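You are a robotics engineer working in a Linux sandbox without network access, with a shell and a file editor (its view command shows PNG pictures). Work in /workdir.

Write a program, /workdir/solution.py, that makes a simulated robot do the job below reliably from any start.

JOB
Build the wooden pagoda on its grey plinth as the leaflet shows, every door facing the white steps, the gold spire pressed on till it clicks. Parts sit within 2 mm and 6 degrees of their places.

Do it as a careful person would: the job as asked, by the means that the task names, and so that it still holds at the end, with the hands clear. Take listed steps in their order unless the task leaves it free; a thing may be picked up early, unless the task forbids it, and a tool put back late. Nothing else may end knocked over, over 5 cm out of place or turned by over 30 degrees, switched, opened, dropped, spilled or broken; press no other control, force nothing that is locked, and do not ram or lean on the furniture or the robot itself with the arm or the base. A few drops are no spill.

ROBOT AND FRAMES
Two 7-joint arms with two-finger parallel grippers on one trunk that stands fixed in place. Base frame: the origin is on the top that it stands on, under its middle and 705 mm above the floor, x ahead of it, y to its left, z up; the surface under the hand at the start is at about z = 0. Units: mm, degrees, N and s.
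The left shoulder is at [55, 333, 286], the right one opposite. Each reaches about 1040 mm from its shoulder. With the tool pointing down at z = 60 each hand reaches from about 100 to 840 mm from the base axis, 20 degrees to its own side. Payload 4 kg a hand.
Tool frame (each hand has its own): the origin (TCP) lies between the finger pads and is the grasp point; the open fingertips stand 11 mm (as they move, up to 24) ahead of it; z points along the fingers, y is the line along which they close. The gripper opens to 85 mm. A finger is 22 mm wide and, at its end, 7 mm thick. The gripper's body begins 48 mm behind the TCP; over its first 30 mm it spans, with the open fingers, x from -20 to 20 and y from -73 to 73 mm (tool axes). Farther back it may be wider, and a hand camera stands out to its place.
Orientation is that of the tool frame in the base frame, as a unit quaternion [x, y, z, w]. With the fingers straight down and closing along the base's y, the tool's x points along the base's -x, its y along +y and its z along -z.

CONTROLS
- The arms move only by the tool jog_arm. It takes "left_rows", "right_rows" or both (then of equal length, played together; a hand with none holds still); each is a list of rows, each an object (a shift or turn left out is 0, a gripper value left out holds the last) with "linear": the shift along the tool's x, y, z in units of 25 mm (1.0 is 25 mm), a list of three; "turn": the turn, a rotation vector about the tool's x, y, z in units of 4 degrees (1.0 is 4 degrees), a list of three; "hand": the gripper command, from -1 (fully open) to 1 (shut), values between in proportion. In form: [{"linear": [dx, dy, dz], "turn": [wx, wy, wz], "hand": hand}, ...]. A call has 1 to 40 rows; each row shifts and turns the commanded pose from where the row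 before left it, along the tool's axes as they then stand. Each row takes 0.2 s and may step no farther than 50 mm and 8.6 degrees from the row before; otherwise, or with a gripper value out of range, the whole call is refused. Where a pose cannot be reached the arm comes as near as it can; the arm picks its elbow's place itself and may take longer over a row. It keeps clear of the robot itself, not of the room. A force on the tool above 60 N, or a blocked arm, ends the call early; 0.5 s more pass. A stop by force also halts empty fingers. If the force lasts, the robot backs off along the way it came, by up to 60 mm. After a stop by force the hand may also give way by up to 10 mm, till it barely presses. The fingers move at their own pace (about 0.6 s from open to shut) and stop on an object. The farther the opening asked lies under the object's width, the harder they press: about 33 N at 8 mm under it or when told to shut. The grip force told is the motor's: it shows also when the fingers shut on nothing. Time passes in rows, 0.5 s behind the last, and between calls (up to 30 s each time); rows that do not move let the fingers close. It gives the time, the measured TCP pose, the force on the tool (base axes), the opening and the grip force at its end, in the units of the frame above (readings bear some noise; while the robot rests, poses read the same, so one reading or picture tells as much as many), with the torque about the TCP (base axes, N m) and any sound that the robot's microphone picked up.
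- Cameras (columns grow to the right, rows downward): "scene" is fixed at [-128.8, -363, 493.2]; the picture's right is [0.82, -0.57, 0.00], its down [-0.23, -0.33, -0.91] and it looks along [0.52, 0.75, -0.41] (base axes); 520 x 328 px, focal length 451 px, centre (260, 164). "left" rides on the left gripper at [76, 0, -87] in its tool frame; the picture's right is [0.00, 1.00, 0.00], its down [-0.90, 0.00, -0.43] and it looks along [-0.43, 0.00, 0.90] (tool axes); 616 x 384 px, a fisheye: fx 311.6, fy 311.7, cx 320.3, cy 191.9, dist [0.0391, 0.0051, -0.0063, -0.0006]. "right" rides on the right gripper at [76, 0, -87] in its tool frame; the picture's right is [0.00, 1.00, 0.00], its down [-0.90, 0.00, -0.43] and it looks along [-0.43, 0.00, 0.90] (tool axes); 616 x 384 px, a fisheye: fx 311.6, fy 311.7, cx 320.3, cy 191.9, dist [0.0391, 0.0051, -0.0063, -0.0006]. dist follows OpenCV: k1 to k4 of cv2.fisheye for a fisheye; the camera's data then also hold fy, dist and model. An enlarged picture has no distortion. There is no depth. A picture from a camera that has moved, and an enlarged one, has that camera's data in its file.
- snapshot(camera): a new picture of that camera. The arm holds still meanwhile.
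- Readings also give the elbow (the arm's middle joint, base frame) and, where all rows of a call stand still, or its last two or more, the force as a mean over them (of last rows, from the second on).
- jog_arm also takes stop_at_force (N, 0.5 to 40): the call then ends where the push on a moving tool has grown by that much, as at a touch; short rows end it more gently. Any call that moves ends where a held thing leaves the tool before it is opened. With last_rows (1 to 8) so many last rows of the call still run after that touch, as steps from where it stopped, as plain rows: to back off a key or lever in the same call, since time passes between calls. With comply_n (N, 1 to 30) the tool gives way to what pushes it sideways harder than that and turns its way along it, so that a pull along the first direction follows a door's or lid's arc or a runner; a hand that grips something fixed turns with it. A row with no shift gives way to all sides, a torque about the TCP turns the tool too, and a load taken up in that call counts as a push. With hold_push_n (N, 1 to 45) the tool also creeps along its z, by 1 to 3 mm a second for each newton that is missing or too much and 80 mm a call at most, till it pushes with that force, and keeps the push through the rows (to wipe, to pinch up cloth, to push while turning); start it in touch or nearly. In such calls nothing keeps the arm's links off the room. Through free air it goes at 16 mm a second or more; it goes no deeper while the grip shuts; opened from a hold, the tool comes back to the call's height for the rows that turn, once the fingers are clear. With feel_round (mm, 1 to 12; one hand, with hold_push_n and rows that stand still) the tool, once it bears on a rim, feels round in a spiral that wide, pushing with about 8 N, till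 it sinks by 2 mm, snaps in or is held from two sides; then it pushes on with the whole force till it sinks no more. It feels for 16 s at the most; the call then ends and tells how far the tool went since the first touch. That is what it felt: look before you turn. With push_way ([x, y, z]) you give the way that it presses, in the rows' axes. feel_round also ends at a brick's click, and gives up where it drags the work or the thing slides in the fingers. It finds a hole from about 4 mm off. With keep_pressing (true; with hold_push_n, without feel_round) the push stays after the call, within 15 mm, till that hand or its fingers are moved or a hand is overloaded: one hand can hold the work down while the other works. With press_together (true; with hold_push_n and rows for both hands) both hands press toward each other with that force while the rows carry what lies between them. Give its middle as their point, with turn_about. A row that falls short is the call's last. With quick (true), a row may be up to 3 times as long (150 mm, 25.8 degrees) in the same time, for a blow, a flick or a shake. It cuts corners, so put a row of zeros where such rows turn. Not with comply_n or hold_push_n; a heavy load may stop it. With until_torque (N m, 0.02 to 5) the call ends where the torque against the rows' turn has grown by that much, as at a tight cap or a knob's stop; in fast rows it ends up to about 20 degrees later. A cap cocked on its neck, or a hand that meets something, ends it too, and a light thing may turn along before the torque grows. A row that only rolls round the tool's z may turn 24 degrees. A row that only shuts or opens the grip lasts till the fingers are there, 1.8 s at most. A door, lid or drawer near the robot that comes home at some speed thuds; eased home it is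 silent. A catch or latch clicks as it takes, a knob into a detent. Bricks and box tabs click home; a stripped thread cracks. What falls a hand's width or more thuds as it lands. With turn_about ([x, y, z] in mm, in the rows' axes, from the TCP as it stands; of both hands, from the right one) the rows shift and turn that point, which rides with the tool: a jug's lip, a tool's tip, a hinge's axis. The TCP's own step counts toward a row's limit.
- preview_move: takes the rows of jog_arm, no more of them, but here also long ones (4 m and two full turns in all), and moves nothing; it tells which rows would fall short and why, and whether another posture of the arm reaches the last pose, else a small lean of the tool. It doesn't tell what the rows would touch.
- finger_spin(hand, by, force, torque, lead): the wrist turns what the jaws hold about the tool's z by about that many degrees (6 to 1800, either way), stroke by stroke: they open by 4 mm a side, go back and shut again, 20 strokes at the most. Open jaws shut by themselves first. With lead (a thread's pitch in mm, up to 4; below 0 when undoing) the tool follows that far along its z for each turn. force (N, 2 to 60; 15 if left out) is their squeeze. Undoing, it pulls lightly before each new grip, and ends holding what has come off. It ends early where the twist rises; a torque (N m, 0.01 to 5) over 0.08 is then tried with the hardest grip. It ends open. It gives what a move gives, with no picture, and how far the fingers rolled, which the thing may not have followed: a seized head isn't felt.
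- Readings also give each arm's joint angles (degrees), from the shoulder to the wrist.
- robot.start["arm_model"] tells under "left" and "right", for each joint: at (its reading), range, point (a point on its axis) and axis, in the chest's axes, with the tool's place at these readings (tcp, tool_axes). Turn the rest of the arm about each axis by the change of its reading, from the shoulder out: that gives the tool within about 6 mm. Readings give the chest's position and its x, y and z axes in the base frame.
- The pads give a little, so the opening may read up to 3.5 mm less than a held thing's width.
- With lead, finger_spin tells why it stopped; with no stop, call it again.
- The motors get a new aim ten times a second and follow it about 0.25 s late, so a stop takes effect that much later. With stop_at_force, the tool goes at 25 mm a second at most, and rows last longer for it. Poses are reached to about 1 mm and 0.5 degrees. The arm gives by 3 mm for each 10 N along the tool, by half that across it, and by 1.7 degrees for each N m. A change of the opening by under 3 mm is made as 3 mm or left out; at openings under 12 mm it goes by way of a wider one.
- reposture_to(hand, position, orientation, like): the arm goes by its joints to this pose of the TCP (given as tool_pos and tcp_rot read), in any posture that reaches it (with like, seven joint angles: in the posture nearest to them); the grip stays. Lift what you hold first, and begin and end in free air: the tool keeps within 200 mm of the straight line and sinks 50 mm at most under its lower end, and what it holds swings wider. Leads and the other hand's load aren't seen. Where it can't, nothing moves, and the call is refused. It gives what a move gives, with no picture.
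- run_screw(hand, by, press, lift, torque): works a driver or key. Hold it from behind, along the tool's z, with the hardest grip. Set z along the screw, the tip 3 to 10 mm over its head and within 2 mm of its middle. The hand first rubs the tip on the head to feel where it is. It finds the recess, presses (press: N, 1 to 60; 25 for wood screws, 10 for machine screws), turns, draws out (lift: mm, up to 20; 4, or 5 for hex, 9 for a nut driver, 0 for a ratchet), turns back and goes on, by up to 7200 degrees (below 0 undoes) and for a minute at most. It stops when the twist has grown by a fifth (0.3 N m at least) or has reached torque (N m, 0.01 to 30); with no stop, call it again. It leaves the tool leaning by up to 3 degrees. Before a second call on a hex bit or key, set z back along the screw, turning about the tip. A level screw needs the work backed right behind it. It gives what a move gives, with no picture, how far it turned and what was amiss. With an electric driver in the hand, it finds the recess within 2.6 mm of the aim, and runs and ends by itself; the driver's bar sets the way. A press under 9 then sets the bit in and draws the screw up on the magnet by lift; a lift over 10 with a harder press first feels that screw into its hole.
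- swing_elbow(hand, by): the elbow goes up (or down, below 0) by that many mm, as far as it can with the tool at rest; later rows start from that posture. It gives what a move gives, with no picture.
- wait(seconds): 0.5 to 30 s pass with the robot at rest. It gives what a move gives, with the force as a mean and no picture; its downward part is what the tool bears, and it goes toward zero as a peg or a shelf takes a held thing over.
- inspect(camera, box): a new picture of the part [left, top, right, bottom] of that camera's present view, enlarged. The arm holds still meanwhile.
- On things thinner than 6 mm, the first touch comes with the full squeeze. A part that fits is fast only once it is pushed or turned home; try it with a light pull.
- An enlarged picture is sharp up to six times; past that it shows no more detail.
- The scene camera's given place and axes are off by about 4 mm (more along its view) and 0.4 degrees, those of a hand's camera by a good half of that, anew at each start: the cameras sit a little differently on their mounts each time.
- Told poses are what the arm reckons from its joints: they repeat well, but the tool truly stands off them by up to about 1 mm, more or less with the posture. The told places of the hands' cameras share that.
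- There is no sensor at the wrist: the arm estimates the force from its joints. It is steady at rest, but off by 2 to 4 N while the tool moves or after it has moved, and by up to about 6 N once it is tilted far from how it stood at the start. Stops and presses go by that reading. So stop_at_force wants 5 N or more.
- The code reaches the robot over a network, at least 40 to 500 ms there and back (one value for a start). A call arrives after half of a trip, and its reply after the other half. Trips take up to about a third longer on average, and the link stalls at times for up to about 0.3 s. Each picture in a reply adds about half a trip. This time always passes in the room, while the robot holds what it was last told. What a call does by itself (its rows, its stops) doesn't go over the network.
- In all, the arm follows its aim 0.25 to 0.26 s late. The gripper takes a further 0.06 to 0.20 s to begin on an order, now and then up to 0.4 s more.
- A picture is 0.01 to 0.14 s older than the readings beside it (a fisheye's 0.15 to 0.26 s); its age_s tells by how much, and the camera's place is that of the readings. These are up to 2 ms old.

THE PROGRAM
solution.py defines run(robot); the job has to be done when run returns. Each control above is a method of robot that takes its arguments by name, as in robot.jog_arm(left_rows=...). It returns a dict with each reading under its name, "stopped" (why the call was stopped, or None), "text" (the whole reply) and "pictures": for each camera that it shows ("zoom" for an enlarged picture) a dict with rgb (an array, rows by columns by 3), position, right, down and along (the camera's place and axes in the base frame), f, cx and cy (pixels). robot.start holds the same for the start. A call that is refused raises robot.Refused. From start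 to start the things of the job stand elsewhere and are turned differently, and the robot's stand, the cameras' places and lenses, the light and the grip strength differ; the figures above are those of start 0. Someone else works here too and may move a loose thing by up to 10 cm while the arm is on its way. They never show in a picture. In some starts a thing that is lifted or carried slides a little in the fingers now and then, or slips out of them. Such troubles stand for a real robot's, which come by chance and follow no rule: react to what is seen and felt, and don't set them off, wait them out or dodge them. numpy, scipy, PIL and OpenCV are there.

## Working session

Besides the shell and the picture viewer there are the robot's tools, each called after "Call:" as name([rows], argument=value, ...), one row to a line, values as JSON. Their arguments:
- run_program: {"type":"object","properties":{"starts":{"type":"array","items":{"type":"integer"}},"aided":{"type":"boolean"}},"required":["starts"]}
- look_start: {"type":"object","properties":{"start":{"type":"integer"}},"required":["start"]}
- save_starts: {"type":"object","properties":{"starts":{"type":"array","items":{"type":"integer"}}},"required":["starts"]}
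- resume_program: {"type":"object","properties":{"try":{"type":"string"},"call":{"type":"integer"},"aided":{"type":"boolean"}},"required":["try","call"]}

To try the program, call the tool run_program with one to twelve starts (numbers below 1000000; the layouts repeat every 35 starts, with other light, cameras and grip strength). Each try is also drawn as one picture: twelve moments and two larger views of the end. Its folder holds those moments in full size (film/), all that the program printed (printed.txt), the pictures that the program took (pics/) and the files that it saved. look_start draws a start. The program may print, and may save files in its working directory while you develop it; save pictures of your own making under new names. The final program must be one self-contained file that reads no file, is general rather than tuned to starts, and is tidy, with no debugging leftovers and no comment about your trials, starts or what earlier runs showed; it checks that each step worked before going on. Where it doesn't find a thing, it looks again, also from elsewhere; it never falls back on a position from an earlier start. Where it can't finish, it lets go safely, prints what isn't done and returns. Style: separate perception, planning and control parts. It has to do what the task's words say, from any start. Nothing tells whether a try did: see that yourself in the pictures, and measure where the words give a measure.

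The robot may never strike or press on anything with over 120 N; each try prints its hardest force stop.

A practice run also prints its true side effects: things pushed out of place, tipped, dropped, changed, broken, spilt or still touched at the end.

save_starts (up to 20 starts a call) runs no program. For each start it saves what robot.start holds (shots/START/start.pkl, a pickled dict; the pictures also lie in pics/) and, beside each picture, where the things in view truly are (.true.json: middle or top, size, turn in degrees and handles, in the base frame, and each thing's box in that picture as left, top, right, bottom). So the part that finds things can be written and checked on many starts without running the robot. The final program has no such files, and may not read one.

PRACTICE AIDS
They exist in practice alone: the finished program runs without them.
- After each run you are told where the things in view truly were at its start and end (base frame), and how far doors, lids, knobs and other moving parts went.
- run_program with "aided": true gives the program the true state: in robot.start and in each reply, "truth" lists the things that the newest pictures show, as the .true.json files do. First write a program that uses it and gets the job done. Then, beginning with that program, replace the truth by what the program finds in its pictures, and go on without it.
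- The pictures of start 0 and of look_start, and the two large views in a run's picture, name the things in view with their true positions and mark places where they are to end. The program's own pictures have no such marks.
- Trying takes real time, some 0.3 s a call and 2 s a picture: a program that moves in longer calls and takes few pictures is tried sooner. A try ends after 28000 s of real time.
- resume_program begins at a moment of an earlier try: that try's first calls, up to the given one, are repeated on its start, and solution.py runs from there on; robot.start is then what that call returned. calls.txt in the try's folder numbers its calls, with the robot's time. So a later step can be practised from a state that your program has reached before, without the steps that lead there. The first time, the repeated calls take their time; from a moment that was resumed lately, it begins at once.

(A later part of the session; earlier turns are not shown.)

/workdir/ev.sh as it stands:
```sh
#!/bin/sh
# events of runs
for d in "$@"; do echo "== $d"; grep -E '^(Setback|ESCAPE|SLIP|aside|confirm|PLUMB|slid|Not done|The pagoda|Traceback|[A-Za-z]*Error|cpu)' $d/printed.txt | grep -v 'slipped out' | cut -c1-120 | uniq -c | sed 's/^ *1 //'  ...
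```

Call:
run_program(starts=[99,100,101,102,103,104,105,106,107,108,109,110])

```text
start 99: the program ran to its end; ended at 525 s after 257 calls; force stops 0; side effects: none; picture: runs/032_start99/film.png
truly, at the start (base frame, mm): pagoda plinth middle [215.0, 335.0, 17.0], turned 170.0 degrees; large pagoda storey middle [189.0, 557.0, 28.0], turned -3.0 degrees; large pagoda roof middle [256.0, 686.0, 24.0], turned -77.0 degrees; medium pagoda storey middle [187.0, 165.0, 28.0], turned -172.0 degrees; medium pagoda roof middle [287.0, 125.0, 24.0], turned -93.0 degrees; small pagoda storey middle [187.0, 81.0, 28.0], turned -104.0 degrees; small pagoda roof middle [289.0, 559.0, 24.0], turned -75.0 degrees; pagoda spire middle [164.0, 650.0, 26.0], turned -83.0 degrees; yellow stacking ring middle [450.0, -25.0, 61.0], turned -90.0 degrees; orange stacking ring middle [450.0, -25.0, 43.0], turned -90.0 degrees; red stacking ring middle [450.0, -25.0, 25.0], turned -90.0 degrees; ring stacker middle [450.0, -25.0, 72.0], turned -90.0 degrees; green stacking ring middle [315.0, -15.0, 9.0], turned -90.0 degrees; shape sorter lid middle [413.0, -215.0, 89.0], turned to -0.0 degrees (shut 0.0, open 115.0); blue stacking ring middle [235.0, -70.0, 9.0], turned -90.0 degrees; red cube block middle [280.0, -140.0, 16.0], turned -90.0 degrees
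truly, at the end (base frame, mm): pagoda plinth middle [216.0, 334.0, 17.0], turned 170.0 degrees; large pagoda storey middle [215.0, 330.0, 46.0], turned 170.0 degrees; large pagoda roof middle [215.0, 330.0, 76.0], turned -100.0 degrees; medium pagoda storey middle [216.0, 331.0, 106.0], turned 170.0 degrees; medium pagoda roof middle [216.0, 331.0, 136.0], turned -100.0 degrees; small pagoda storey middle [216.0, 330.0, 166.0], turned 171.0 degrees; small pagoda roof middle [216.0, 330.0, 196.0], turned -99.0 degrees; pagoda spire middle [216.0, 330.0, 226.0], turned -151.0 degrees; leaflet middle [495.0, 275.0, 133.0], turned -98.0 degrees; wooden play tray middle [243.0, 125.0, 7.0], turned -90.0 degrees; green stacking ring middle [315.0, -15.0, 9.0], turned -90.0 degrees; yellow stacking ring middle [450.0, -25.0, 61.0], turned -90.0 degrees; orange stacking ring middle [450.0, -25.0, 43.0], turned -90.0 degrees; red stacking ring middle [450.0, -25.0, 25.0], turned -90.0 degrees; blue stacking ring middle [235.0, -70.0, 9.0], turned -90.0 degrees; ring stacker middle [450.0, -25.0, 72.0], turned -90.0 degrees
truly, parts that move: shape sorter lid turns from 0 (shut) to 115 (open) degrees: -0 at the start, -0 to -0 on the way, -0 at the end
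5  1.7]
located small roof [[216.  328.9 176.9] y170.7 t0.1 c0.99 a0.99 v0.75] change [-0.1 -0.2 -0.8]
offset [[215.3 328.8  -0.5] y170.0 t0.0 c1.00 a0.96 v0.38] [[216.1 328.7 176.7] y170.8 t0.0 c0.99 a0.99 v0.76]
located small roof [[215.4 330.6 177. ] y171.0 t0.1 c0.92 a1.00 v0.77] change [-0.6  1.7  0.1]
offset [[215.3 330.1  -1. ] y170.0 t0.0 c0.97 a0.98 v0.34] [[215.5 330.9 176.5] y170.8 t0.0 c0.93 a0.99 v0.76]
PLUMB [0.5 0.4 0. ]
SEATED spire [0. 0. 0.] 0.0
The pagoda is built.
cpu 45

start 100: the program ran to its end; ended at 483 s after 288 calls; force stops 0; side effects: none; picture: runs/032_start100/film.png
truly, at the start (base frame, mm): pagoda plinth middle [226.0, 483.0, 17.0], turned -1.0 degrees; large pagoda storey middle [182.0, 702.0, 28.0], turned -7.0 degrees; large pagoda roof middle [257.0, 826.0, 24.0], turned -81.0 degrees; medium pagoda storey middle [183.0, 328.0, 28.0], turned -168.0 degrees; medium pagoda roof middle [285.0, 296.0, 24.0], turned -89.0 degrees; small pagoda storey middle [189.0, 245.0, 28.0], turned -100.0 degrees; small pagoda roof middle [282.0, 697.0, 24.0], turned -79.0 degrees; pagoda spire middle [163.0, 796.0, 26.0], turned -87.0 degrees; shape sorter lid middle [413.0, -65.0, 89.0], turned to -0.0 degrees (shut 0.0, open 115.0); yellow stacking ring middle [450.0, 125.0, 61.0], turned -90.0 degrees; shape sorter box middle [415.0, -65.0, 43.0], turned -90.0 degrees; orange stacking ring middle [450.0, 125.0, 43.0], turned -90.0 degrees; red cube block middle [280.0, 10.0, 16.0], turned -90.0 degrees; red stacking ring middle [450.0, 125.0, 25.0], turned -90.0 degrees; blue cylinder block middle [258.0, -43.0, 19.0], turned -73.0 degrees; ring stacker middle [450.0, 125.0, 72.0], turned -90.0 degrees
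truly, at the end (base frame, mm): pagoda plinth middle [226.0, 483.0, 17.0], turned -1.0 degrees; large pagoda storey middle [225.0, 488.0, 46.0], turned -1.0 degrees; large pagoda roof middle [225.0, 488.0, 76.0], turned -91.0 degrees; medium pagoda storey middle [225.0, 488.0, 106.0], turned -1.0 degrees; medium pagoda roof middle [225.0, 488.0, 136.0], turned -1.0 degrees; small pagoda storey middle [225.0, 487.0, 166.0], turned -1.0 degrees; small pagoda roof middle [226.0, 487.0, 196.0], turned -91.0 degrees; pagoda spire middle [226.0, 487.0, 226.0], turned -118.0 degrees; wooden play tray middle [241.0, 293.0, 7.0], turned -86.0 degrees; leaflet middle [508.0, 469.0, 133.0], turned -81.0 degrees; green stacking ring middle [315.0, 135.0, 9.0], turned -90.0 degrees; yellow stacking ring middle [450.0, 125.0, 61.0], turned -90.0 degrees; orange stacking ring middle [450.0, 125.0, 43.0], turned -90.0 degrees; red stacking ring middle [450.0, 125.0, 25.0], turned -90.0 degrees; ring stacker middle [450.0, 125.0, 72.0], turned -90.0 degrees; blue stacking ring middle [235.0, 80.0, 9.0], turned -90.0 degrees
truly, parts that move: shape sorter lid turns from 0 (shut) to 115 (open) degrees: -0 at the start, -0 to -0 on the way, -0 at the end; music box crank turns from 0 (shut) to 360 (open) degrees: -0 at the start, -0 to -0 on the way, -0 at the end; music box drum turns from 0 (shut) to 360 (open) degrees: -0 at the start, -0 to -0 on the way, -0 at the end; small spray bottle trigger turns from 0 (shut) to 20 (open) degrees: -0 at the start, -0 to -0 on the way, -0 at the end; top grey drawer slides from 0 (shut) to 296 (open) mm: 0 at the start, 0 to 0 on the way, 0 at the end; middle grey drawer slides from 0 (shut) to 296 (open) mm: 0 at the start, 0 to 0 on the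 way, 0 at the end; left birch drawer slides from 0 (shut) to 304 (open) mm: 0 at the start, 0 to 0 on the way, 0 at the end
 0.4] -0.0
located small roof [[226.2 485.8 176.4] y-0.5 t0.2 c0.98 a1.00 v0.70] change [ 1.4 -1.7 -0.2]
offset [[225.7 485.7  -2.3] y-0.7 t0.0 c1.00 a0.99 v0.35] [[226.2 485.9 176.5] y-0.4 t0.0 c0.96 a1.00 v0.70]
located small roof [[224.4 488.6 176.1] y-0.7 t0.2 c0.97 a0.98 v0.69] change [-1.8  2.7 -0.3]
offset [[225.2 489.1  -1.3] y-0.6 t0.0 c0.98 a0.95 v0.41] [[224.2 488.7 176. ] y-0.6 t0.0 c0.97 a0.98 v0.70]
PLUMB [-0.2 -0.1  0. ]
SEATED spire [0. 0. 0.] 0.0
The pagoda is built.
cpu 68

start 101: the program ran to its end; ended at 458 s after 274 calls; force stops 0; side effects: none; picture: runs/032_start101/film.png
truly, at the start (base frame, mm): pagoda plinth middle [203.0, -93.0, 17.0], turned 120.0 degrees; large pagoda storey middle [183.0, 121.0, 28.0], turned -12.0 degrees; large pagoda roof middle [269.0, 238.0, 24.0], turned -86.0 degrees; medium pagoda storey middle [175.0, -260.0, 28.0], turned -165.0 degrees; medium pagoda roof middle [279.0, -288.0, 24.0], turned -86.0 degrees; small pagoda storey middle [185.0, -343.0, 28.0], turned -97.0 degrees; small pagoda roof middle [282.0, 108.0, 24.0], turned -84.0 degrees; pagoda spire middle [172.0, 217.0, 26.0], turned -92.0 degrees; leaflet middle [524.0, -155.0, 133.0], turned -91.0 degrees; teal fish ball middle [428.0, 234.0, 52.0], turned -90.0 degrees; green and orange spiky ball middle [529.0, 219.0, 59.0], turned 11.0 degrees; yellow stacking ring middle [450.0, -475.0, 61.0], turned -90.0 degrees; pink and blue spiky ball middle [485.0, 319.0, 59.0], turned 13.0 degrees; grey plush raccoon middle [669.0, 176.0, 90.0]; orange stacking ring middle [450.0, -475.0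, 43.0], turned -90.0 degrees; clear scalloped dish middle [481.0, 258.0, 15.0], turned -90.0 degrees
truly, at the end (base frame, mm): pagoda plinth middle [200.0, -91.0, 17.0], turned 121.0 degrees; large pagoda storey middle [197.0, -93.0, 46.0], turned 120.0 degrees; large pagoda roof middle [197.0, -93.0, 76.0], turned -150.0 degrees; medium pagoda storey middle [197.0, -93.0, 106.0], turned 120.0 degrees; medium pagoda roof middle [197.0, -93.0, 136.0], turned -60.0 degrees; small pagoda storey middle [197.0, -93.0, 166.0], turned 120.0 degrees; small pagoda roof middle [197.0, -93.0, 196.0], turned -60.0 degrees; pagoda spire middle [197.0, -93.0, 226.0], turned -111.0 degrees; wooden play tray middle [235.0, -293.0, 7.0], turned -83.0 degrees; leaflet middle [524.0, -155.0, 133.0], turned -91.0 degrees; green stacking ring middle [315.0, -465.0, 9.0], turned -90.0 degrees; yellow stacking ring middle [450.0, -475.0, 61.0], turned -90.0 degrees; orange stacking ring middle [450.0, -475.0, 43.0], turned -90.0 degrees; blue stacking ring middle [235.0, -520.0, 9.0], turned -90.0 degrees; red stacking ring middle [450.0, -475.0, 25.0], turned -90.0 degrees; ring stacker middle [450.0, -475.0, 72.0], turned -90.0 degrees
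.6] 0.3
located small roof [[197.8 -94.  177.2] y119.7 t0.1 c0.81 a1.00 v0.76] change [-0.1 -1.7  0.3]
offset [[197.  -94.6   0.2] y120.5 t0.0 c0.95 a0.92 v0.31] [[197.9 -94.  177.3] y119.8 t0.0 c0.81 a0.99 v0.78]
located small roof [[196.6 -91.9 177.4] y119.8 t0.1 c0.99 a0.98 v0.77] change [-1.2  2.   0.2]
offset [[196.4 -92.6   0.3] y120.5 t0.0 c1.00 a0.94 v0.30] [[196.5 -91.9 177.3] y119.8 t0.0 c0.99 a1.00 v0.77]
PLUMB [0.5 0.6 0. ]
SEATED spire [0. 0. 0.] 0.0
The pagoda is built.
cpu 46

start 102: the program ran to its end; ended at 471 s after 261 calls; force stops 0; side effects: none; picture: runs/032_start102/film.png
truly, at the start (base frame, mm): pagoda plinth middle [302.0, -61.0, 17.0], turned -42.0 degrees; large pagoda storey middle [237.0, 148.0, 28.0], turned -15.0 degrees; large pagoda roof middle [329.0, 260.0, 24.0], turned -89.0 degrees; medium pagoda storey middle [262.0, -219.0, 28.0], turned -169.0 degrees; medium pagoda roof middle [364.0, -253.0, 24.0], turned -90.0 degrees; small pagoda storey middle [266.0, -303.0, 28.0], turned -101.0 degrees; small pagoda roof middle [336.0, 129.0, 24.0], turned -87.0 degrees; pagoda spire middle [231.0, 243.0, 26.0], turned -95.0 degrees; leaflet middle [577.0, -124.0, 133.0], turned -88.0 degrees; yellow stacking ring middle [500.0, -425.0, 61.0], turned -90.0 degrees; orange stacking ring middle [500.0, -425.0, 43.0], turned -90.0 degrees; red stacking ring middle [500.0, -425.0, 25.0], turned -90.0 degrees; teal fish ball middle [478.0, 284.0, 52.0], turned -90.0 degrees; ring stacker middle [500.0, -425.0, 72.0], turned -90.0 degrees; wooden play tray middle [320.0, -256.0, 7.0], turned -87.0 degrees; green and orange spiky ball middle [579.0, 269.0, 59.0], turned 11.0 degrees
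truly, at the end (base frame, mm): pagoda plinth middle [302.0, -61.0, 17.0], turned -42.0 degrees; large pagoda storey middle [306.0, -58.0, 46.0], turned -42.0 degrees; large pagoda roof middle [306.0, -57.0, 76.0], turned -42.0 degrees; medium pagoda storey middle [306.0, -57.0, 106.0], turned -42.0 degrees; medium pagoda roof middle [306.0, -58.0, 136.0], turned -41.0 degrees; small pagoda storey middle [306.0, -57.0, 166.0], turned -41.0 degrees; small pagoda roof middle [306.0, -57.0, 196.0], turned -132.0 degrees; pagoda spire middle [306.0, -57.0, 226.0], turned -112.0 degrees; leaflet middle [577.0, -124.0, 133.0], turned -88.0 degrees; wooden play tray middle [320.0, -256.0, 7.0], turned -87.0 degrees; green stacking ring middle [365.0, -415.0, 9.0], turned -90.0 degrees; yellow stacking ring middle [500.0, -425.0, 61.0], turned -90.0 degrees; orange stacking ring middle [500.0, -425.0, 43.0], turned -90.0 degrees; red stacking ring middle [500.0, -425.0, 25.0], turned -90.0 degrees; ring stacker middle [500.0, -425.0, 72.0], turned -90.0 degrees; blue stacking ring middle [285.0, -470.0, 9.0], turned -90.0 degrees
.1 1.6]
located small roof [[306.  -57.3 177.5] y-41.5 t0.0 c0.91 a0.99 v0.78] change [ 0.5 -1.6 -0.1]
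offset [[305.5 -57.8   0.7] y-42.1 t0.0 c0.99 a0.95 v0.34] [[306.2 -57.5 177.3] y-41.6 t0.0 c0.91 a0.98 v0.77]
located small roof [[305.4 -55.3 177.2] y-41.4 t0.1 c0.98 a1.00 v0.78] change [-0.7  2.  -0.3]
offset [[304.9 -55.3  -1.1] y-41.9 t0.0 c0.99 a1.00 v0.28] [[305.2 -55.1 176.9] y-41.4 t0.0 c0.96 a1.00 v0.78]
PLUMB [0.5 0.2 0. ]
SEATED spire [0. 0. 0.] 0.0
The pagoda is built.
cpu 46

start 103: the program ran to its end; ended at 442 s after 258 calls; force stops 0; side effects: none; picture: runs/032_start103/film.png
truly, at the start (base frame, mm): pagoda plinth middle [354.0, 460.0, 17.0], turned -172.0 degrees; large pagoda storey middle [217.0, 691.0, 28.0], turned -19.0 degrees; large pagoda roof middle [317.0, 796.0, 24.0], turned -93.0 degrees; medium pagoda storey middle [240.0, 295.0, 28.0], turned -177.0 degrees; medium pagoda roof middle [336.0, 247.0, 24.0], turned -98.0 degrees; small pagoda storey middle [233.0, 211.0, 28.0], turned -109.0 degrees; small pagoda roof middle [314.0, 665.0, 24.0], turned -91.0 degrees; pagoda spire middle [218.0, 787.0, 26.0], turned -99.0 degrees; shape sorter lid middle [463.0, -115.0, 89.0], turned to -0.0 degrees (shut 0.0, open 115.0); yellow stacking ring middle [500.0, 75.0, 61.0], turned -90.0 degrees; orange stacking ring middle [500.0, 75.0, 43.0], turned -90.0 degrees; red cube block middle [330.0, -40.0, 16.0], turned -90.0 degrees; green stacking ring middle [365.0, 85.0, 9.0], turned -90.0 degrees; shape sorter box middle [465.0, -115.0, 43.0], turned -90.0 degrees; blue cylinder block middle [308.0, -93.0, 19.0], turned -73.0 degrees; blue stacking ring middle [285.0, 30.0, 9.0], turned -90.0 degrees
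truly, at the end (base frame, mm): pagoda plinth middle [354.0, 460.0, 17.0], turned -172.0 degrees; large pagoda storey middle [355.0, 456.0, 46.0], turned -172.0 degrees; large pagoda roof middle [356.0, 456.0, 76.0], turned -82.0 degrees; medium pagoda storey middle [356.0, 456.0, 106.0], turned -172.0 degrees; medium pagoda roof middle [356.0, 456.0, 136.0], turned -82.0 degrees; small pagoda storey middle [356.0, 457.0, 166.0], turned -172.0 degrees; small pagoda roof middle [355.0, 457.0, 196.0], turned -172.0 degrees; pagoda spire middle [355.0, 457.0, 226.0], turned -120.0 degrees; leaflet middle [591.0, 374.0, 133.0], turned -87.0 degrees; wooden play tray middle [292.0, 250.0, 7.0], turned -95.0 degrees; yellow stacking ring middle [500.0, 75.0, 61.0], turned -90.0 degrees; orange stacking ring middle [500.0, 75.0, 43.0], turned -90.0 degrees; green stacking ring middle [365.0, 85.0, 9.0], turned -90.0 degrees; red stacking ring middle [500.0, 75.0, 25.0], turned -90.0 degrees; ring stacker middle [500.0, 75.0, 72.0], turned -90.0 degrees; blue stacking ring middle [285.0, 30.0, 9.0], turned -90.0 degrees
truly, parts that move: shape sorter lid turns from 0 (shut) to 115 (open) degrees: -0 at the start, -0 to -0 on the way, -0 at the end; music box crank turns from 0 (shut) to 360 (open) degrees: -0 at the start, -0 to -0 on the way, -0 at the end; music box drum turns from 0 (shut) to 360 (open) degrees: -0 at the start, -0 to -0 on the way, -0 at the end; small spray bottle trigger turns from 0 (shut) to 20 (open) degrees: -0 at the start, -0 to -0 on the way, -0 at the end; left birch drawer slides from 0 (shut) to 304 (open) mm: 0 at the start, 0 to 0 on the way, 0 at the end
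ocated small roof [[357.3 454.7 176.9] y-171.7 t0.1 c0.84 a1.00 v0.75] change [ 0.9 -2.4 -0.2]
offset [[357.1 454.4   0. ] y-171.8 t0.0 c0.99 a0.99 v0.41] [[357.4 454.7 176.9] y-171.7 t0.0 c0.83 a1.00 v0.75]
located small roof [[355.2 457.6 176.4] y-171.7 t0.1 c0.98 a1.00 v0.75] change [-2.1  2.8 -0.4]
offset [[356.2 456.   -0.4] y-171.7 t0.0 c0.97 a1.00 v0.35] [[355.1 457.8 176.1] y-171.7 t0.0 c0.97 a1.00 v0.75]
PLUMB [-0.5  1.1  0. ]
SEATED spire [0. 0. 0.] 0.0
The pagoda is built.
cpu 46

start 104: the program ran to its end; ended at 554 s after 262 calls; force stops 0; side effects: none; picture: runs/032_start104/film.png
truly, at the start (base frame, mm): pagoda plinth middle [282.0, 473.0, 17.0], turned 155.0 degrees; large pagoda storey middle [235.0, 694.0, 28.0], turned -6.0 degrees; large pagoda roof middle [309.0, 818.0, 24.0], turned -80.0 degrees; medium pagoda storey middle [247.0, 314.0, 28.0], turned -171.0 degrees; medium pagoda roof middle [348.0, 276.0, 24.0], turned -92.0 degrees; small pagoda storey middle [249.0, 230.0, 28.0], turned -103.0 degrees; small pagoda roof middle [335.0, 690.0, 24.0], turned -78.0 degrees; pagoda spire middle [215.0, 788.0, 26.0], turned -86.0 degrees; shape sorter lid middle [463.0, -65.0, 89.0], turned to -0.0 degrees (shut 0.0, open 115.0); red cube block middle [330.0, 10.0, 16.0], turned -90.0 degrees; yellow stacking ring middle [500.0, 125.0, 61.0], turned -90.0 degrees; shape sorter box middle [465.0, -65.0, 43.0], turned -90.0 degrees; blue cylinder block middle [308.0, -43.0, 19.0], turned -73.0 degrees; yellow triangle block middle [335.0, -93.0, 19.0], turned -56.0 degrees; orange stacking ring middle [500.0, 125.0, 43.0], turned -90.0 degrees; blue stacking ring middle [285.0, 80.0, 9.0], turned -90.0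 degrees
truly, at the end (base frame, mm): pagoda plinth middle [282.0, 473.0, 17.0], turned 155.0 degrees; large pagoda storey middle [280.0, 468.0, 46.0], turned 156.0 degrees; large pagoda roof middle [280.0, 468.0, 76.0], turned -24.0 degrees; medium pagoda storey middle [280.0, 468.0, 106.0], turned 156.0 degrees; medium pagoda roof middle [280.0, 468.0, 136.0], turned -24.0 degrees; small pagoda storey middle [279.0, 468.0, 166.0], turned 156.0 degrees; small pagoda roof middle [279.0, 469.0, 196.0], turned -24.0 degrees; pagoda spire middle [279.0, 469.0, 226.0], turned -110.0 degrees; wooden play tray middle [304.0, 276.0, 7.0], turned -89.0 degrees; leaflet middle [559.0, 425.0, 133.0], turned -80.0 degrees; green stacking ring middle [365.0, 135.0, 9.0], turned -90.0 degrees; yellow stacking ring middle [500.0, 125.0, 61.0], turned -90.0 degrees; orange stacking ring middle [500.0, 125.0, 43.0], turned -90.0 degrees; red stacking ring middle [500.0, 125.0, 25.0], turned -90.0 degrees; ring stacker middle [500.0, 125.0, 72.0], turned -90.0 degrees; blue stacking ring middle [285.0, 80.0, 9.0], turned -90.0 degrees
truly, parts that move: shape sorter lid turns from 0 (shut) to 115 (open) degrees: -0 at the start, -0 to -0 on the way, -0 at the end; music box drum turns from 0 (shut) to 360 (open) degrees: -0 at the start, -0 to -0 on the way, -0 at the end; music box crank turns from 0 (shut) to 360 (open) degrees: -0 at the start, -0 to -0 on the way, -0 at the end; left birch drawer slides from 0 (shut) to 304 (open) mm: 0 at the start, 0 to 0 on the way, 0 at the end
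-0.0
located small roof [[279.6 466.3 175.8] y155.4 t0.2 c0.95 a0.96 v0.70] change [ 1.1 -1.7 -0.7]
offset [[279.6 466.7  -1.8] y155.1 t0.0 c0.95 a0.97 v0.41] [[279.7 466.  175.6] y155.5 t0.0 c0.96 a0.96 v0.71]
located small roof [[278.3 470.1 176.3] y155.4 t0.1 c0.97 a0.97 v0.71] change [-1.4  3.8  0.5]
offset [[279.2 469.3  -1.5] y155.0 t0.0 c1.00 a0.98 v0.34] [[278.3 470.2 176.1] y155.5 t0.0 c0.98 a0.97 v0.71]
PLUMB [-0.4  0.1  0. ]
SEATED spire [0. 0. 0.] 0.0
The pagoda is built.
cpu 44

start 105: the program ran to its end; ended at 382 s after 250 calls; force stops 0; side effects: none; picture: runs/032_start105/film.png
truly, at the start (base frame, mm): pagoda plinth middle [318.0, 366.0, 17.0], turned -15.0 degrees; large pagoda storey middle [179.0, 549.0, 28.0], turned 2.0 degrees; large pagoda roof middle [235.0, 683.0, 24.0], turned -72.0 degrees; medium pagoda storey middle [182.0, 201.0, 28.0], turned -166.0 degrees; medium pagoda roof middle [286.0, 172.0, 24.0], turned -87.0 degrees; small pagoda storey middle [191.0, 118.0, 28.0], turned -98.0 degrees; small pagoda roof middle [279.0, 560.0, 24.0], turned -70.0 degrees; pagoda spire middle [146.0, 639.0, 26.0], turned -78.0 degrees; yellow stacking ring middle [450.0, -25.0, 61.0], turned -90.0 degrees; orange stacking ring middle [450.0, -25.0, 43.0], turned -90.0 degrees; wooden play tray middle [217.0, 613.0, 7.0], turned -78.0 degrees; teal fish ball middle [428.0, 684.0, 52.0], turned -90.0 degrees; red stacking ring middle [450.0, -25.0, 25.0], turned -90.0 degrees; ring stacker middle [450.0, -25.0, 72.0], turned -90.0 degrees; green stacking ring middle [315.0, -15.0, 9.0], turned -90.0 degrees; shape sorter lid middle [413.0, -215.0, 89.0], turned to -0.0 degrees (shut 0.0, open 115.0)
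truly, at the end (base frame, mm): pagoda plinth middle [317.0, 367.0, 17.0], turned -16.0 degrees; large pagoda storey middle [319.0, 372.0, 46.0], turned -16.0 degrees; large pagoda roof middle [319.0, 372.0, 76.0], turned 164.0 degrees; medium pagoda storey middle [320.0, 372.0, 106.0], turned -16.0 degrees; medium pagoda roof middle [320.0, 372.0, 136.0], turned -106.0 degrees; small pagoda storey middle [319.0, 372.0, 166.0], turned -16.0 degrees; small pagoda roof middle [319.0, 372.0, 196.0], turned -106.0 degrees; pagoda spire middle [319.0, 372.0, 226.0], turned -120.0 degrees; leaflet middle [531.0, 301.0, 133.0], turned -95.0 degrees; wooden play tray middle [242.0, 168.0, 7.0], turned -84.0 degrees; yellow stacking ring middle [450.0, -25.0, 61.0], turned -90.0 degrees; orange stacking ring middle [450.0, -25.0, 43.0], turned -90.0 degrees; green stacking ring middle [315.0, -15.0, 9.0], turned -90.0 degrees; red stacking ring middle [450.0, -25.0, 25.0], turned -90.0 degrees; ring stacker middle [450.0, -25.0, 72.0], turned -90.0 degrees
truly, parts that move: shape sorter lid turns from 0 (shut) to 115 (open) degrees: -0 at the start, -0 to -0 on the way, -0 at the end; top grey drawer slides from 0 (shut) to 296 (open) mm: 0 at the start, 0 to 0 on the way, 0 at the end; middle grey drawer slides from 0 (shut) to 296 (open) mm: 0 at the start, 0 to 0 on the way, 0 at the end; left birch drawer slides from 0 (shut) to 304 (open) mm: 0 at the start, 0 to 0 on the way, 0 at the end
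6] -0.1
located small roof [[319.  370.4 176.1] y-16.5 t0.1 c0.98 a0.97 v0.70] change [-0.5 -1.5 -1.1]
offset [[318.6 370.7  -1.7] y-16.6 t0.0 c0.96 a0.95 v0.36] [[319.2 369.8 175.6] y-16.4 t0.0 c0.97 a0.97 v0.72]
located small roof [[319.7 372.9 176.7] y-16.5 t0.1 c0.98 a1.00 v0.71] change [0.7 2.5 0.5]
offset [[319.8 372.8  -1.4] y-16.7 t0.0 c1.00 a0.97 v0.42] [[319.7 372.9 176.7] y-16.5 t0.0 c0.97 a1.00 v0.72]
PLUMB [ 0.2 -0.4  0. ]
SEATED spire [0. 0. 0.] 0.0
The pagoda is built.
cpu 47

start 106: the program ran to its end; ended at 550 s after 324 calls; force stops 0; side effects: none; picture: runs/032_start106/film.png
truly, at the start (base frame, mm): pagoda plinth middle [310.0, -35.0, 17.0], turned 61.0 degrees; large pagoda storey middle [213.0, 199.0, 28.0], turned -14.0 degrees; large pagoda roof middle [304.0, 313.0, 24.0], turned -88.0 degrees; medium pagoda storey middle [260.0, -227.0, 28.0], turned -172.0 degrees; medium pagoda roof middle [360.0, -267.0, 24.0], turned -93.0 degrees; small pagoda storey middle [260.0, -311.0, 28.0], turned -104.0 degrees; small pagoda roof middle [312.0, 182.0, 24.0], turned -86.0 degrees; pagoda spire middle [206.0, 295.0, 26.0], turned -94.0 degrees; leaflet middle [602.0, -125.0, 133.0], turned -87.0 degrees; teal fish ball middle [478.0, 284.0, 52.0], turned -90.0 degrees; pink and blue spiky ball middle [535.0, 369.0, 59.0], turned 13.0 degrees; green and orange spiky ball middle [579.0, 269.0, 59.0], turned 11.0 degrees; wooden play tray middle [316.0, -267.0, 7.0], turned -90.0 degrees; clear scalloped dish middle [531.0, 308.0, 15.0], turned -90.0 degrees; red plush dog middle [717.0, 406.0, 103.0]; grey plush raccoon middle [719.0, 226.0, 90.0]
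truly, at the end (base frame, mm): pagoda plinth middle [310.0, -35.0, 17.0], turned 61.0 degrees; large pagoda storey middle [306.0, -33.0, 46.0], turned 61.0 degrees; large pagoda roof middle [306.0, -32.0, 76.0], turned -29.0 degrees; medium pagoda storey middle [306.0, -32.0, 106.0], turned 61.0 degrees; medium pagoda roof middle [306.0, -32.0, 136.0], turned -29.0 degrees; small pagoda storey middle [306.0, -32.0, 166.0], turned 61.0 degrees; small pagoda roof middle [306.0, -33.0, 196.0], turned -119.0 degrees; pagoda spire middle [306.0, -33.0, 226.0], turned -128.0 degrees; leaflet middle [602.0, -125.0, 133.0], turned -87.0 degrees; wooden play tray middle [316.0, -267.0, 7.0], turned -90.0 degrees; green stacking ring middle [365.0, -415.0, 9.0], turned -90.0 degrees; yellow stacking ring middle [500.0, -425.0, 61.0], turned -90.0 degrees; orange stacking ring middle [500.0, -425.0, 43.0], turned -90.0 degrees; red stacking ring middle [500.0, -425.0, 25.0], turned -90.0 degrees; ring stacker middle [500.0, -425.0, 72.0], turned -90.0 degrees; blue stacking ring middle [285.0, -470.0, 9.0], turned -90.0 degrees
truly, parts that move: top grey drawer slides from 0 (shut) to 296 (open) mm: 0 at the start, 0 to 0 on the way, 0 at the end; middle grey drawer slides from 0 (shut) to 296 (open) mm: 0 at the start, 0 to 0 on the way, 0 at the end; left birch drawer slides from 0 (shut) to 304 (open) mm: 0 at the start, 0 to 0 on the way, 0 at the end
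7 0.4 4.6]
located small roof [[306.9 -33.2 176.9] y60.9 t0.2 c0.97 a1.00 v0.75] change [ 0.1 -1.  -0.2]
offset [[307.4 -33.   -0.3] y61.1 t0.0 c0.99 a0.97 v0.35] [[306.9 -33.4 176.6] y60.9 t0.0 c0.97 a1.00 v0.75]
located small roof [[305.1 -32.  177.7] y61.0 t0.2 c0.96 a1.00 v0.75] change [-1.8  1.2  0.8]
offset [[304.  -32.1  -0.2] y61.1 t0.0 c1.00 a1.00 v0.38] [[305.1 -32.  177.6] y61.0 t0.0 c0.95 a0.99 v0.75]
PLUMB [ 0.3 -0.1  0. ]
SEATED spire [0. 0. 0.] 0.0
The pagoda is built.
cpu 82

start 107: the program ran to its end; ended at 412 s after 249 calls; force stops 0; side effects: none; picture: runs/032_start107/film.png
truly, at the start (base frame, mm): pagoda plinth middle [203.0, 488.0, 17.0], turned -162.0 degrees; large pagoda storey middle [190.0, 712.0, 28.0], turned -14.0 degrees; large pagoda roof middle [280.0, 826.0, 24.0], turned -88.0 degrees; medium pagoda storey middle [199.0, 337.0, 28.0], turned -176.0 degrees; medium pagoda roof middle [296.0, 290.0, 24.0], turned -97.0 degrees; small pagoda storey middle [193.0, 253.0, 28.0], turned -108.0 degrees; small pagoda roof middle [289.0, 695.0, 24.0], turned -86.0 degrees; pagoda spire middle [182.0, 808.0, 26.0], turned -94.0 degrees; shape sorter lid middle [413.0, -65.0, 89.0], turned to -0.0 degrees (shut 0.0, open 115.0); yellow stacking ring middle [450.0, 125.0, 61.0], turned -90.0 degrees; orange stacking ring middle [450.0, 125.0, 43.0], turned -90.0 degrees; shape sorter box middle [415.0, -65.0, 43.0], turned -90.0 degrees; red stacking ring middle [450.0, 125.0, 25.0], turned -90.0 degrees; red cube block middle [280.0, 10.0, 16.0], turned -90.0 degrees; wooden play tray middle [243.0, 764.0, 7.0], turned -94.0 degrees; ring stacker middle [450.0, 125.0, 72.0], turned -90.0 degrees
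truly, at the end (base frame, mm): pagoda plinth middle [203.0, 488.0, 17.0], turned -163.0 degrees; large pagoda storey middle [204.0, 484.0, 46.0], turned -163.0 degrees; large pagoda roof middle [205.0, 484.0, 76.0], turned -73.0 degrees; medium pagoda storey middle [205.0, 484.0, 106.0], turned -163.0 degrees; medium pagoda roof middle [204.0, 484.0, 136.0], turned -73.0 degrees; small pagoda storey middle [204.0, 484.0, 166.0], turned -163.0 degrees; small pagoda roof middle [204.0, 483.0, 196.0], turned -163.0 degrees; pagoda spire middle [204.0, 483.0, 226.0], turned -135.0 degrees; wooden play tray middle [252.0, 293.0, 7.0], turned -94.0 degrees; leaflet middle [525.0, 431.0, 133.0], turned -83.0 degrees; green stacking ring middle [315.0, 135.0, 9.0], turned -90.0 degrees; yellow stacking ring middle [450.0, 125.0, 61.0], turned -90.0 degrees; orange stacking ring middle [450.0, 125.0, 43.0], turned -90.0 degrees; blue stacking ring middle [235.0, 80.0, 9.0], turned -90.0 degrees; red stacking ring middle [450.0, 125.0, 25.0], turned -90.0 degrees; ring stacker middle [450.0, 125.0, 72.0], turned -90.0 degrees
truly, parts that move: shape sorter lid turns from 0 (shut) to 115 (open) degrees: -0 at the start, -0 to -0 on the way, -0 at the end; music box crank turns from 0 (shut) to 360 (open) degrees: -0 at the start, -0 to -0 on the way, -0 at the end; music box drum turns from 0 (shut) to 360 (open) degrees: -0 at the start, -0 to -0 on the way, -0 at the end; small spray bottle trigger turns from 0 (shut) to 20 (open) degrees: -0 at the start, -0 to -0 on the way, -0 at the end; left birch drawer slides from 0 (shut) to 304 (open) mm: 0 at the start, 0 to 0 on the way, 0 at the end
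ocated small roof [[205.7 483.7 176.7] y-162.4 t0.1 c0.70 a0.99 v0.71] change [ 1.1 -0.2 -0.7]
offset [[205.8 484.8  -0.8] y-162.5 t0.0 c0.99 a0.99 v0.41] [[205.8 483.6 176.5] y-162.4 t0.0 c0.70 a0.99 v0.71]
located small roof [[203.1 484.3 177.1] y-162.3 t0.1 c0.99 a0.99 v0.71] change [-2.6  0.6  0.4]
offset [[203.7 484.2  -0.5] y-162.4 t0.0 c0.98 a0.98 v0.35] [[202.8 484.6 176.6] y-162.3 t0.0 c0.99 a0.96 v0.72]
PLUMB [-0.5 -0.4  0. ]
SEATED spire [0. 0. 0.] 0.0
The pagoda is built.
cpu 46

start 108: the program ran to its end; ended at 434 s after 266 calls; force stops 0; side effects: none; picture: runs/032_start108/film.png
truly, at the start (base frame, mm): pagoda plinth middle [226.0, 309.0, 17.0], turned -66.0 degrees; large pagoda storey middle [227.0, 585.0, 28.0], turned -17.0 degrees; large pagoda roof middle [324.0, 693.0, 24.0], turned -91.0 degrees; medium pagoda storey middle [237.0, 165.0, 28.0], turned -172.0 degrees; medium pagoda roof middle [337.0, 125.0, 24.0], turned -93.0 degrees; small pagoda storey middle [237.0, 81.0, 28.0], turned -104.0 degrees; small pagoda roof middle [325.0, 562.0, 24.0], turned -89.0 degrees; pagoda spire middle [226.0, 681.0, 26.0], turned -97.0 degrees; yellow stacking ring middle [500.0, -25.0, 61.0], turned -90.0 degrees; green stacking ring middle [365.0, -15.0, 9.0], turned -90.0 degrees; teal fish ball middle [478.0, 684.0, 52.0], turned -90.0 degrees; orange stacking ring middle [500.0, -25.0, 43.0], turned -90.0 degrees; wooden play tray middle [293.0, 125.0, 7.0], turned -90.0 degrees; red stacking ring middle [500.0, -25.0, 25.0], turned -90.0 degrees; ring stacker middle [500.0, -25.0, 72.0], turned -90.0 degrees; blue stacking ring middle [285.0, -70.0, 9.0], turned -90.0 degrees
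truly, at the end (base frame, mm): pagoda plinth middle [226.0, 310.0, 17.0], turned -65.0 degrees; large pagoda storey middle [230.0, 312.0, 46.0], turned -65.0 degrees; large pagoda roof middle [231.0, 313.0, 76.0], turned -65.0 degrees; medium pagoda storey middle [231.0, 313.0, 106.0], turned -65.0 degrees; medium pagoda roof middle [230.0, 313.0, 136.0], turned -65.0 degrees; small pagoda storey middle [230.0, 313.0, 166.0], turned -65.0 degrees; small pagoda roof middle [230.0, 313.0, 196.0], turned -65.0 degrees; pagoda spire middle [230.0, 313.0, 226.0], turned -161.0 degrees; wooden play tray middle [293.0, 125.0, 7.0], turned -90.0 degrees; leaflet middle [539.0, 346.0, 133.0], turned -96.0 degrees; green stacking ring middle [365.0, -15.0, 9.0], turned -90.0 degrees; yellow stacking ring middle [500.0, -25.0, 61.0], turned -90.0 degrees; orange stacking ring middle [500.0, -25.0, 43.0], turned -90.0 degrees; red stacking ring middle [500.0, -25.0, 25.0], turned -90.0 degrees; ring stacker middle [500.0, -25.0, 72.0], turned -90.0 degrees; left birch drawer middle [81.0, 144.0, -114.0], slid to 0.0 (shut 0.0, open 304.0)
truly, parts that move: shape sorter lid turns from 0 (shut) to 115 (open) degrees: -0 at the start, -0 to -0 on the way, -0 at the end; top grey drawer slides from 0 (shut) to 296 (open) mm: 0 at the start, 0 to 0 on the way, 0 at the end; middle grey drawer slides from 0 (shut) to 296 (open) mm: 0 at the start, 0 to 0 on the way, 0 at the end; left birch drawer slides from 0 (shut) to 304 (open) mm: 0 at the start, 0 to 0 on the way, 0 at the end
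8] -0.2
located small roof [[229.8 311.8 175.1] y-64.9 t0.2 c0.92 a1.00 v0.75] change [-0.2 -2.4 -1.4]
offset [[230.9 312.   -2. ] y-65.1 t0.0 c1.00 a0.97 v0.34] [[229.7 311.6 175. ] y-64.7 t0.0 c0.91 a0.92 v0.75]
located small roof [[230.  314.9 175.8] y-64.9 t0.1 c0.95 a0.99 v0.75] change [0.2 3.1 0.7]
offset [[229.9 312.7  -1.6] y-65.1 t0.0 c0.98 a0.98 v0.42] [[230.  315.2 175.5] y-64.9 t0.0 c0.95 a0.98 v0.75]
PLUMB [-0.5  1.   0. ]
SEATED spire [0. 0. 0.] 0.0
The pagoda is built.
cpu 54

start 109: the program ran to its end; ended at 497 s after 255 calls; force stops 0; side effects: none; picture: runs/032_start109/film.png
truly, at the start (base frame, mm): pagoda plinth middle [376.0, 478.0, 17.0], turned 0.0 degrees; large pagoda storey middle [243.0, 655.0, 28.0], turned -10.0 degrees; large pagoda roof middle [325.0, 775.0, 24.0], turned -84.0 degrees; medium pagoda storey middle [240.0, 271.0, 28.0], turned -156.0 degrees; medium pagoda roof middle [347.0, 261.0, 24.0], turned -77.0 degrees; small pagoda storey middle [264.0, 190.0, 28.0], turned -88.0 degrees; small pagoda roof middle [343.0, 645.0, 24.0], turned -82.0 degrees; pagoda spire middle [229.0, 750.0, 26.0], turned -90.0 degrees; yellow stacking ring middle [500.0, 75.0, 61.0], turned -90.0 degrees; orange stacking ring middle [500.0, 75.0, 43.0], turned -90.0 degrees; red stacking ring middle [500.0, 75.0, 25.0], turned -90.0 degrees; ring stacker middle [500.0, 75.0, 72.0], turned -90.0 degrees; shape sorter lid middle [463.0, -115.0, 89.0], turned to -0.0 degrees (shut 0.0, open 115.0); green stacking ring middle [365.0, 85.0, 9.0], turned -90.0 degrees; red cube block middle [330.0, -40.0, 16.0], turned -90.0 degrees; shape sorter box middle [465.0, -115.0, 43.0], turned -90.0 degrees
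truly, at the end (base frame, mm): pagoda plinth middle [376.0, 479.0, 17.0], turned -1.0 degrees; large pagoda storey middle [376.0, 484.0, 46.0], turned -1.0 degrees; large pagoda roof middle [376.0, 484.0, 76.0], turned -91.0 degrees; medium pagoda storey middle [376.0, 484.0, 106.0], turned -1.0 degrees; medium pagoda roof middle [376.0, 484.0, 136.0], turned -91.0 degrees; small pagoda storey middle [376.0, 483.0, 166.0], turned -1.0 degrees; small pagoda roof middle [376.0, 483.0, 196.0], turned -91.0 degrees; pagoda spire middle [376.0, 483.0, 226.0], turned -117.0 degrees; leaflet middle [584.0, 382.0, 133.0], turned -95.0 degrees; wooden play tray middle [305.0, 249.0, 7.0], turned -74.0 degrees; yellow stacking ring middle [500.0, 75.0, 61.0], turned -90.0 degrees; orange stacking ring middle [500.0, 75.0, 43.0], turned -90.0 degrees; red stacking ring middle [500.0, 75.0, 25.0], turned -90.0 degrees; green stacking ring middle [365.0, 85.0, 9.0], turned -90.0 degrees; ring stacker middle [500.0, 75.0, 72.0], turned -90.0 degrees; wooden play tray middle [293.0, 710.0, 7.0], turned -90.0 degrees
truly, parts that move: shape sorter lid turns from 0 (shut) to 115 (open) degrees: -0 at the start, -0 to -0 on the way, -0 at the end; music box crank turns from 0 (shut) to 360 (open) degrees: -0 at the start, -0 to -0 on the way, -0 at the end; music box drum turns from 0 (shut) to 360 (open) degrees: -0 at the start, -0 to -0 on the way, -0 at the end
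1 1.  3.9]
located small roof [[376.1 481.  175.8] y-1.4 t0.0 c0.93 a1.00 v0.71] change [-1.2 -2.1 -0.7]
offset [[375.5 481.7  -1.9] y-1.0 t0.0 c0.97 a0.96 v0.36] [[376.3 480.7 175.5] y-1.4 t0.0 c0.91 a0.95 v0.72]
located small roof [[375.7 484.1 175.4] y-1.3 t0.1 c0.98 a1.00 v0.71] change [-0.4  3.  -0.4]
offset [[376.2 483.6  -2. ] y-1.1 t0.0 c1.00 a0.96 v0.42] [[375.4 484.3 175.1] y-1.4 t0.0 c0.98 a0.97 v0.71]
PLUMB [-0.  -0.1  0. ]
SEATED spire [0. 0. 0.] 0.0
The pagoda is built.
cpu 63

start 110: the program ran to its end; ended at 396 s after 228 calls; force stops 0; side effects: none; picture: runs/032_start110/film.png
truly, at the start (base frame, mm): pagoda plinth middle [236.0, 397.0, 17.0], turned 123.0 degrees; large pagoda storey middle [246.0, 588.0, 28.0], turned -8.0 degrees; large pagoda roof middle [325.0, 710.0, 24.0], turned -82.0 degrees; medium pagoda storey middle [235.0, 221.0, 28.0], turned -168.0 degrees; medium pagoda roof middle [338.0, 189.0, 24.0], turned -89.0 degrees; small pagoda storey middle [242.0, 137.0, 28.0], turned -100.0 degrees; small pagoda roof middle [346.0, 581.0, 24.0], turned -80.0 degrees; pagoda spire middle [230.0, 683.0, 26.0], turned -88.0 degrees; yellow stacking ring middle [500.0, 25.0, 61.0], turned -90.0 degrees; orange stacking ring middle [500.0, 25.0, 43.0], turned -90.0 degrees; green stacking ring middle [365.0, 35.0, 9.0], turned -90.0 degrees; red stacking ring middle [500.0, 25.0, 25.0], turned -90.0 degrees; ring stacker middle [500.0, 25.0, 72.0], turned -90.0 degrees; blue stacking ring middle [285.0, -20.0, 9.0], turned -90.0 degrees; shape sorter lid middle [463.0, -165.0, 89.0], turned to -0.0 degrees (shut 0.0, open 115.0); red cube block middle [330.0, -90.0, 16.0], turned -90.0 degrees
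truly, at the end (base frame, mm): pagoda plinth middle [236.0, 398.0, 17.0], turned 123.0 degrees; large pagoda storey middle [232.0, 395.0, 46.0], turned 123.0 degrees; large pagoda roof middle [232.0, 395.0, 76.0], turned -57.0 degrees; medium pagoda storey middle [233.0, 395.0, 106.0], turned 123.0 degrees; medium pagoda roof middle [233.0, 395.0, 136.0], turned -57.0 degrees; small pagoda storey middle [233.0, 396.0, 166.0], turned 123.0 degrees; small pagoda roof middle [232.0, 395.0, 196.0], turned -57.0 degrees; pagoda spire middle [232.0, 395.0, 226.0], turned -115.0 degrees; wooden play tray middle [294.0, 185.0, 7.0], turned -86.0 degrees; leaflet middle [569.0, 310.0, 133.0], turned -92.0 degrees; green stacking ring middle [365.0, 35.0, 9.0], turned -90.0 degrees; yellow stacking ring middle [500.0, 25.0, 61.0], turned -90.0 degrees; blue stacking ring middle [285.0, -20.0, 9.0], turned -90.0 degrees; orange stacking ring middle [500.0, 25.0, 43.0], turned -90.0 degrees; wooden play tray middle [295.0, 645.0, 7.0], turned -88.0 degrees; red stacking ring middle [500.0, 25.0, 25.0], turned -90.0 degrees
truly, parts that move: shape sorter lid turns from 0 (shut) to 115 (open) degrees: -0 at the start, -0 to -0 on the way, -0 at the end; top grey drawer slides from 0 (shut) to 296 (open) mm: 0 at the start, 0 to 0 on the way, 0 at the end; middle grey drawer slides from 0 (shut) to 296 (open) mm: 0 at the start, 0 to 0 on the way, 0 at the end
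2 0.5 4.1]
located small roof [[232.2 393.6 176. ] y123.0 t0.1 c0.89 a0.99 v0.76] change [ 0.3 -2.4 -0.9]
offset [[232.1 394.3  -1.3] y122.9 t0.0 c0.96 a0.94 v0.43] [[232.2 393.5 176. ] y123.1 t0.0 c0.88 a0.94 v0.76]
located small roof [[232.3 397.3 176.3] y123.1 t0.1 c0.96 a1.00 v0.75] change [0.1 3.7 0.3]
offset [[232.3 396.4  -1. ] y122.9 t0.0 c0.94 a0.99 v0.33] [[232.3 397.4 176.2] y123.2 t0.0 c0.98 a1.00 v0.75]
PLUMB [0.  0.1 0. ]
SEATED spire [0. 0. 0.] 0.0
The pagoda is built.
cpu 39
```

```bash
cd /workdir; ./ev.sh runs/032*; python t12.py runs/032* 2>&1 | grep -i top | cut -c1-150
```

```text
== runs/032_start100
aside medium storey [181. 701.   4.] -7 0
SLIP small roof [282. 697.  35.]
confirm small roof [[280.8 695.6   4.5] y102.1 t0.2 c0.98 a0.99 v1.00]
PLUMB [-1.6  1.1  0. ]
slid [-0.3 -0.7  0.1]
PLUMB [-0.2 -0.1  0. ]
The pagoda is built.
cpu 68
== runs/032_start101
PLUMB [ 0.  -1.3  0. ]
slid [0.3 0.4 0.4]
PLUMB [0.5 0.6 0. ]
The pagoda is built.
cpu 46
== runs/032_start102
Setback: the fingers met something on their way to the large roof.
PLUMB [0.5 0.2 0. ]
The pagoda is built.
cpu 46
== runs/032_start103
Setback: the small storey is not between the fingers.
PLUMB [-0.5  1.1  0. ]
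The pagoda is built.
cpu 46
== runs/032_start104
PLUMB [-0.6 -1.3  0. ]
slid [-0.4  0.4 -0.3]
PLUMB [-0.4  0.1  0. ]
The pagoda is built.
cpu 44
== runs/032_start105
PLUMB [2.1 0.4 0. ]
slid [ 0.1 -0.6 -0. ]
PLUMB [ 0.2 -0.4  0. ]
The pagoda is built.
cpu 47
== runs/032_start106
SLIP medium roof [270. -97. 182.]
confirm medium roof [[  97.2 -114.5   31. ] y86.0 t137.6 c0.98 a1.00 v1.00]
aside medium roof [ 404. -269.   49.] 87 90
PLUMB [ 0.3 -0.1  0. ]
The pagoda is built.
cpu 82
== runs/032_start107
PLUMB [-0.4  1.6  0. ]
slid [-0.  -0.1 -0.2]
PLUMB [-0.5 -0.4  0. ]
The pagoda is built.
cpu 46
== runs/032_start108
Setback: the small storey is not between the fingers.
PLUMB [0.6 1.6 0. ]
slid [-0.3  0.4  0.4]
PLUMB [-0.5  1.   0. ]
The pagoda is built.
cpu 54
== runs/032_start109
SLIP large storey [313. 583.  59.]
confirm large storey [[261.9 616.3   3.1] y165.2 t1.2 c0.95 a0.97 v1.00]
PLUMB [-0.  -0.1  0. ]
The pagoda is built.
cpu 63
== runs/032_start110
PLUMB [0.  0.1 0. ]
The pagoda is built.
cpu 39
== runs/032_start99
aside large storey [190. 556.   5.] -93 0
PLUMB [0.5 0.4 0. ]
The pagoda is built.
cpu 45
0 mean 5 [-0.7  0.5 -0.7  0.2 -0.3 -0.4] lateral [-0.5  0.5 -0.5  0.3 -0.  -0.2] top 0.2 scatter [0.8 0.7]
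0 mean 5 [ 0.5 -0.1  0.5  0.   0.8  0.8] lateral [ 0.6  0.   0.7 -0.   1.   0.7] top 1.2 scatter [0.2 0.3]
0 mean 6 [ 0.6  0.1  0.9 -0.   0.4  0.3] lateral [0.6 0.2 0.9 0.1 0.6 0.4] top 0.7 scatter [0.4 0.4]
0 mean 5 [ 0.1  0.5 -0.3  0.6 -0.6  0.9] lateral [ 0.2  0.6  0.   0.9 -0.4  1. ] top 1.1 scatter [0.5 0.6]
0 mean 6 [-0.4 -0.2 -0.5 -0.6 -0.5  0.2] lateral [-0.4 -0.2 -0.6 -0.5 -0.5  0.2] top 0.6 scatter [0.8 0.7]
0 mean 5 [ 0.5  0.4  0.7  0.4 -0.3 -0.2] lateral [ 0.7  0.2  0.8  0.2 -0.  -0.2] top 0.2 scatter [0.7 0.6]
0 mean 6 [ 0.4  0.6  0.3  0.6 -0.2  0.5] lateral [ 0.2  0.5  0.2  0.4 -0.3  0.1] top 0.3 scatter [0.3 0.7]
0 mean 5 [ 0.1  0.4  0.3  0.3 -0.5 -0.5] lateral [ 0.3  0.5  0.1  0.1 -0.5 -0.4] top 0.7 scatter [0.6 0.7]
0 mean 5 [ 0.2  0.7 -0.1  1.  -0.6  1.3] lateral [ 0.4  1.   0.2  1.  -0.3  1.3] top 1.4 scatter [0.7 1. ]
0 mean 5 [-0.   0.4  0.  -0.1 -0.4 -0.3] lateral [ 0.1  0.5  0.2  0.5 -0.  -0.1] top 0.1 scatter [0.8 0.9]
0 mean 4 [ 0.5 -0.3  0.9  0.1 -0.2 -0.3] lateral [ 0.8 -0.2  1.1 -0.1  0.3 -0.3] top 0.4 scatter [0.4 0.7]
0 mean 5 [ 0.9  0.2  1.2  0.4  0.6 -0.1] lateral [0.9 0.5 1.2 1.1 0.8 0.5] top 1.0 scatter [0.9 0.5]
```

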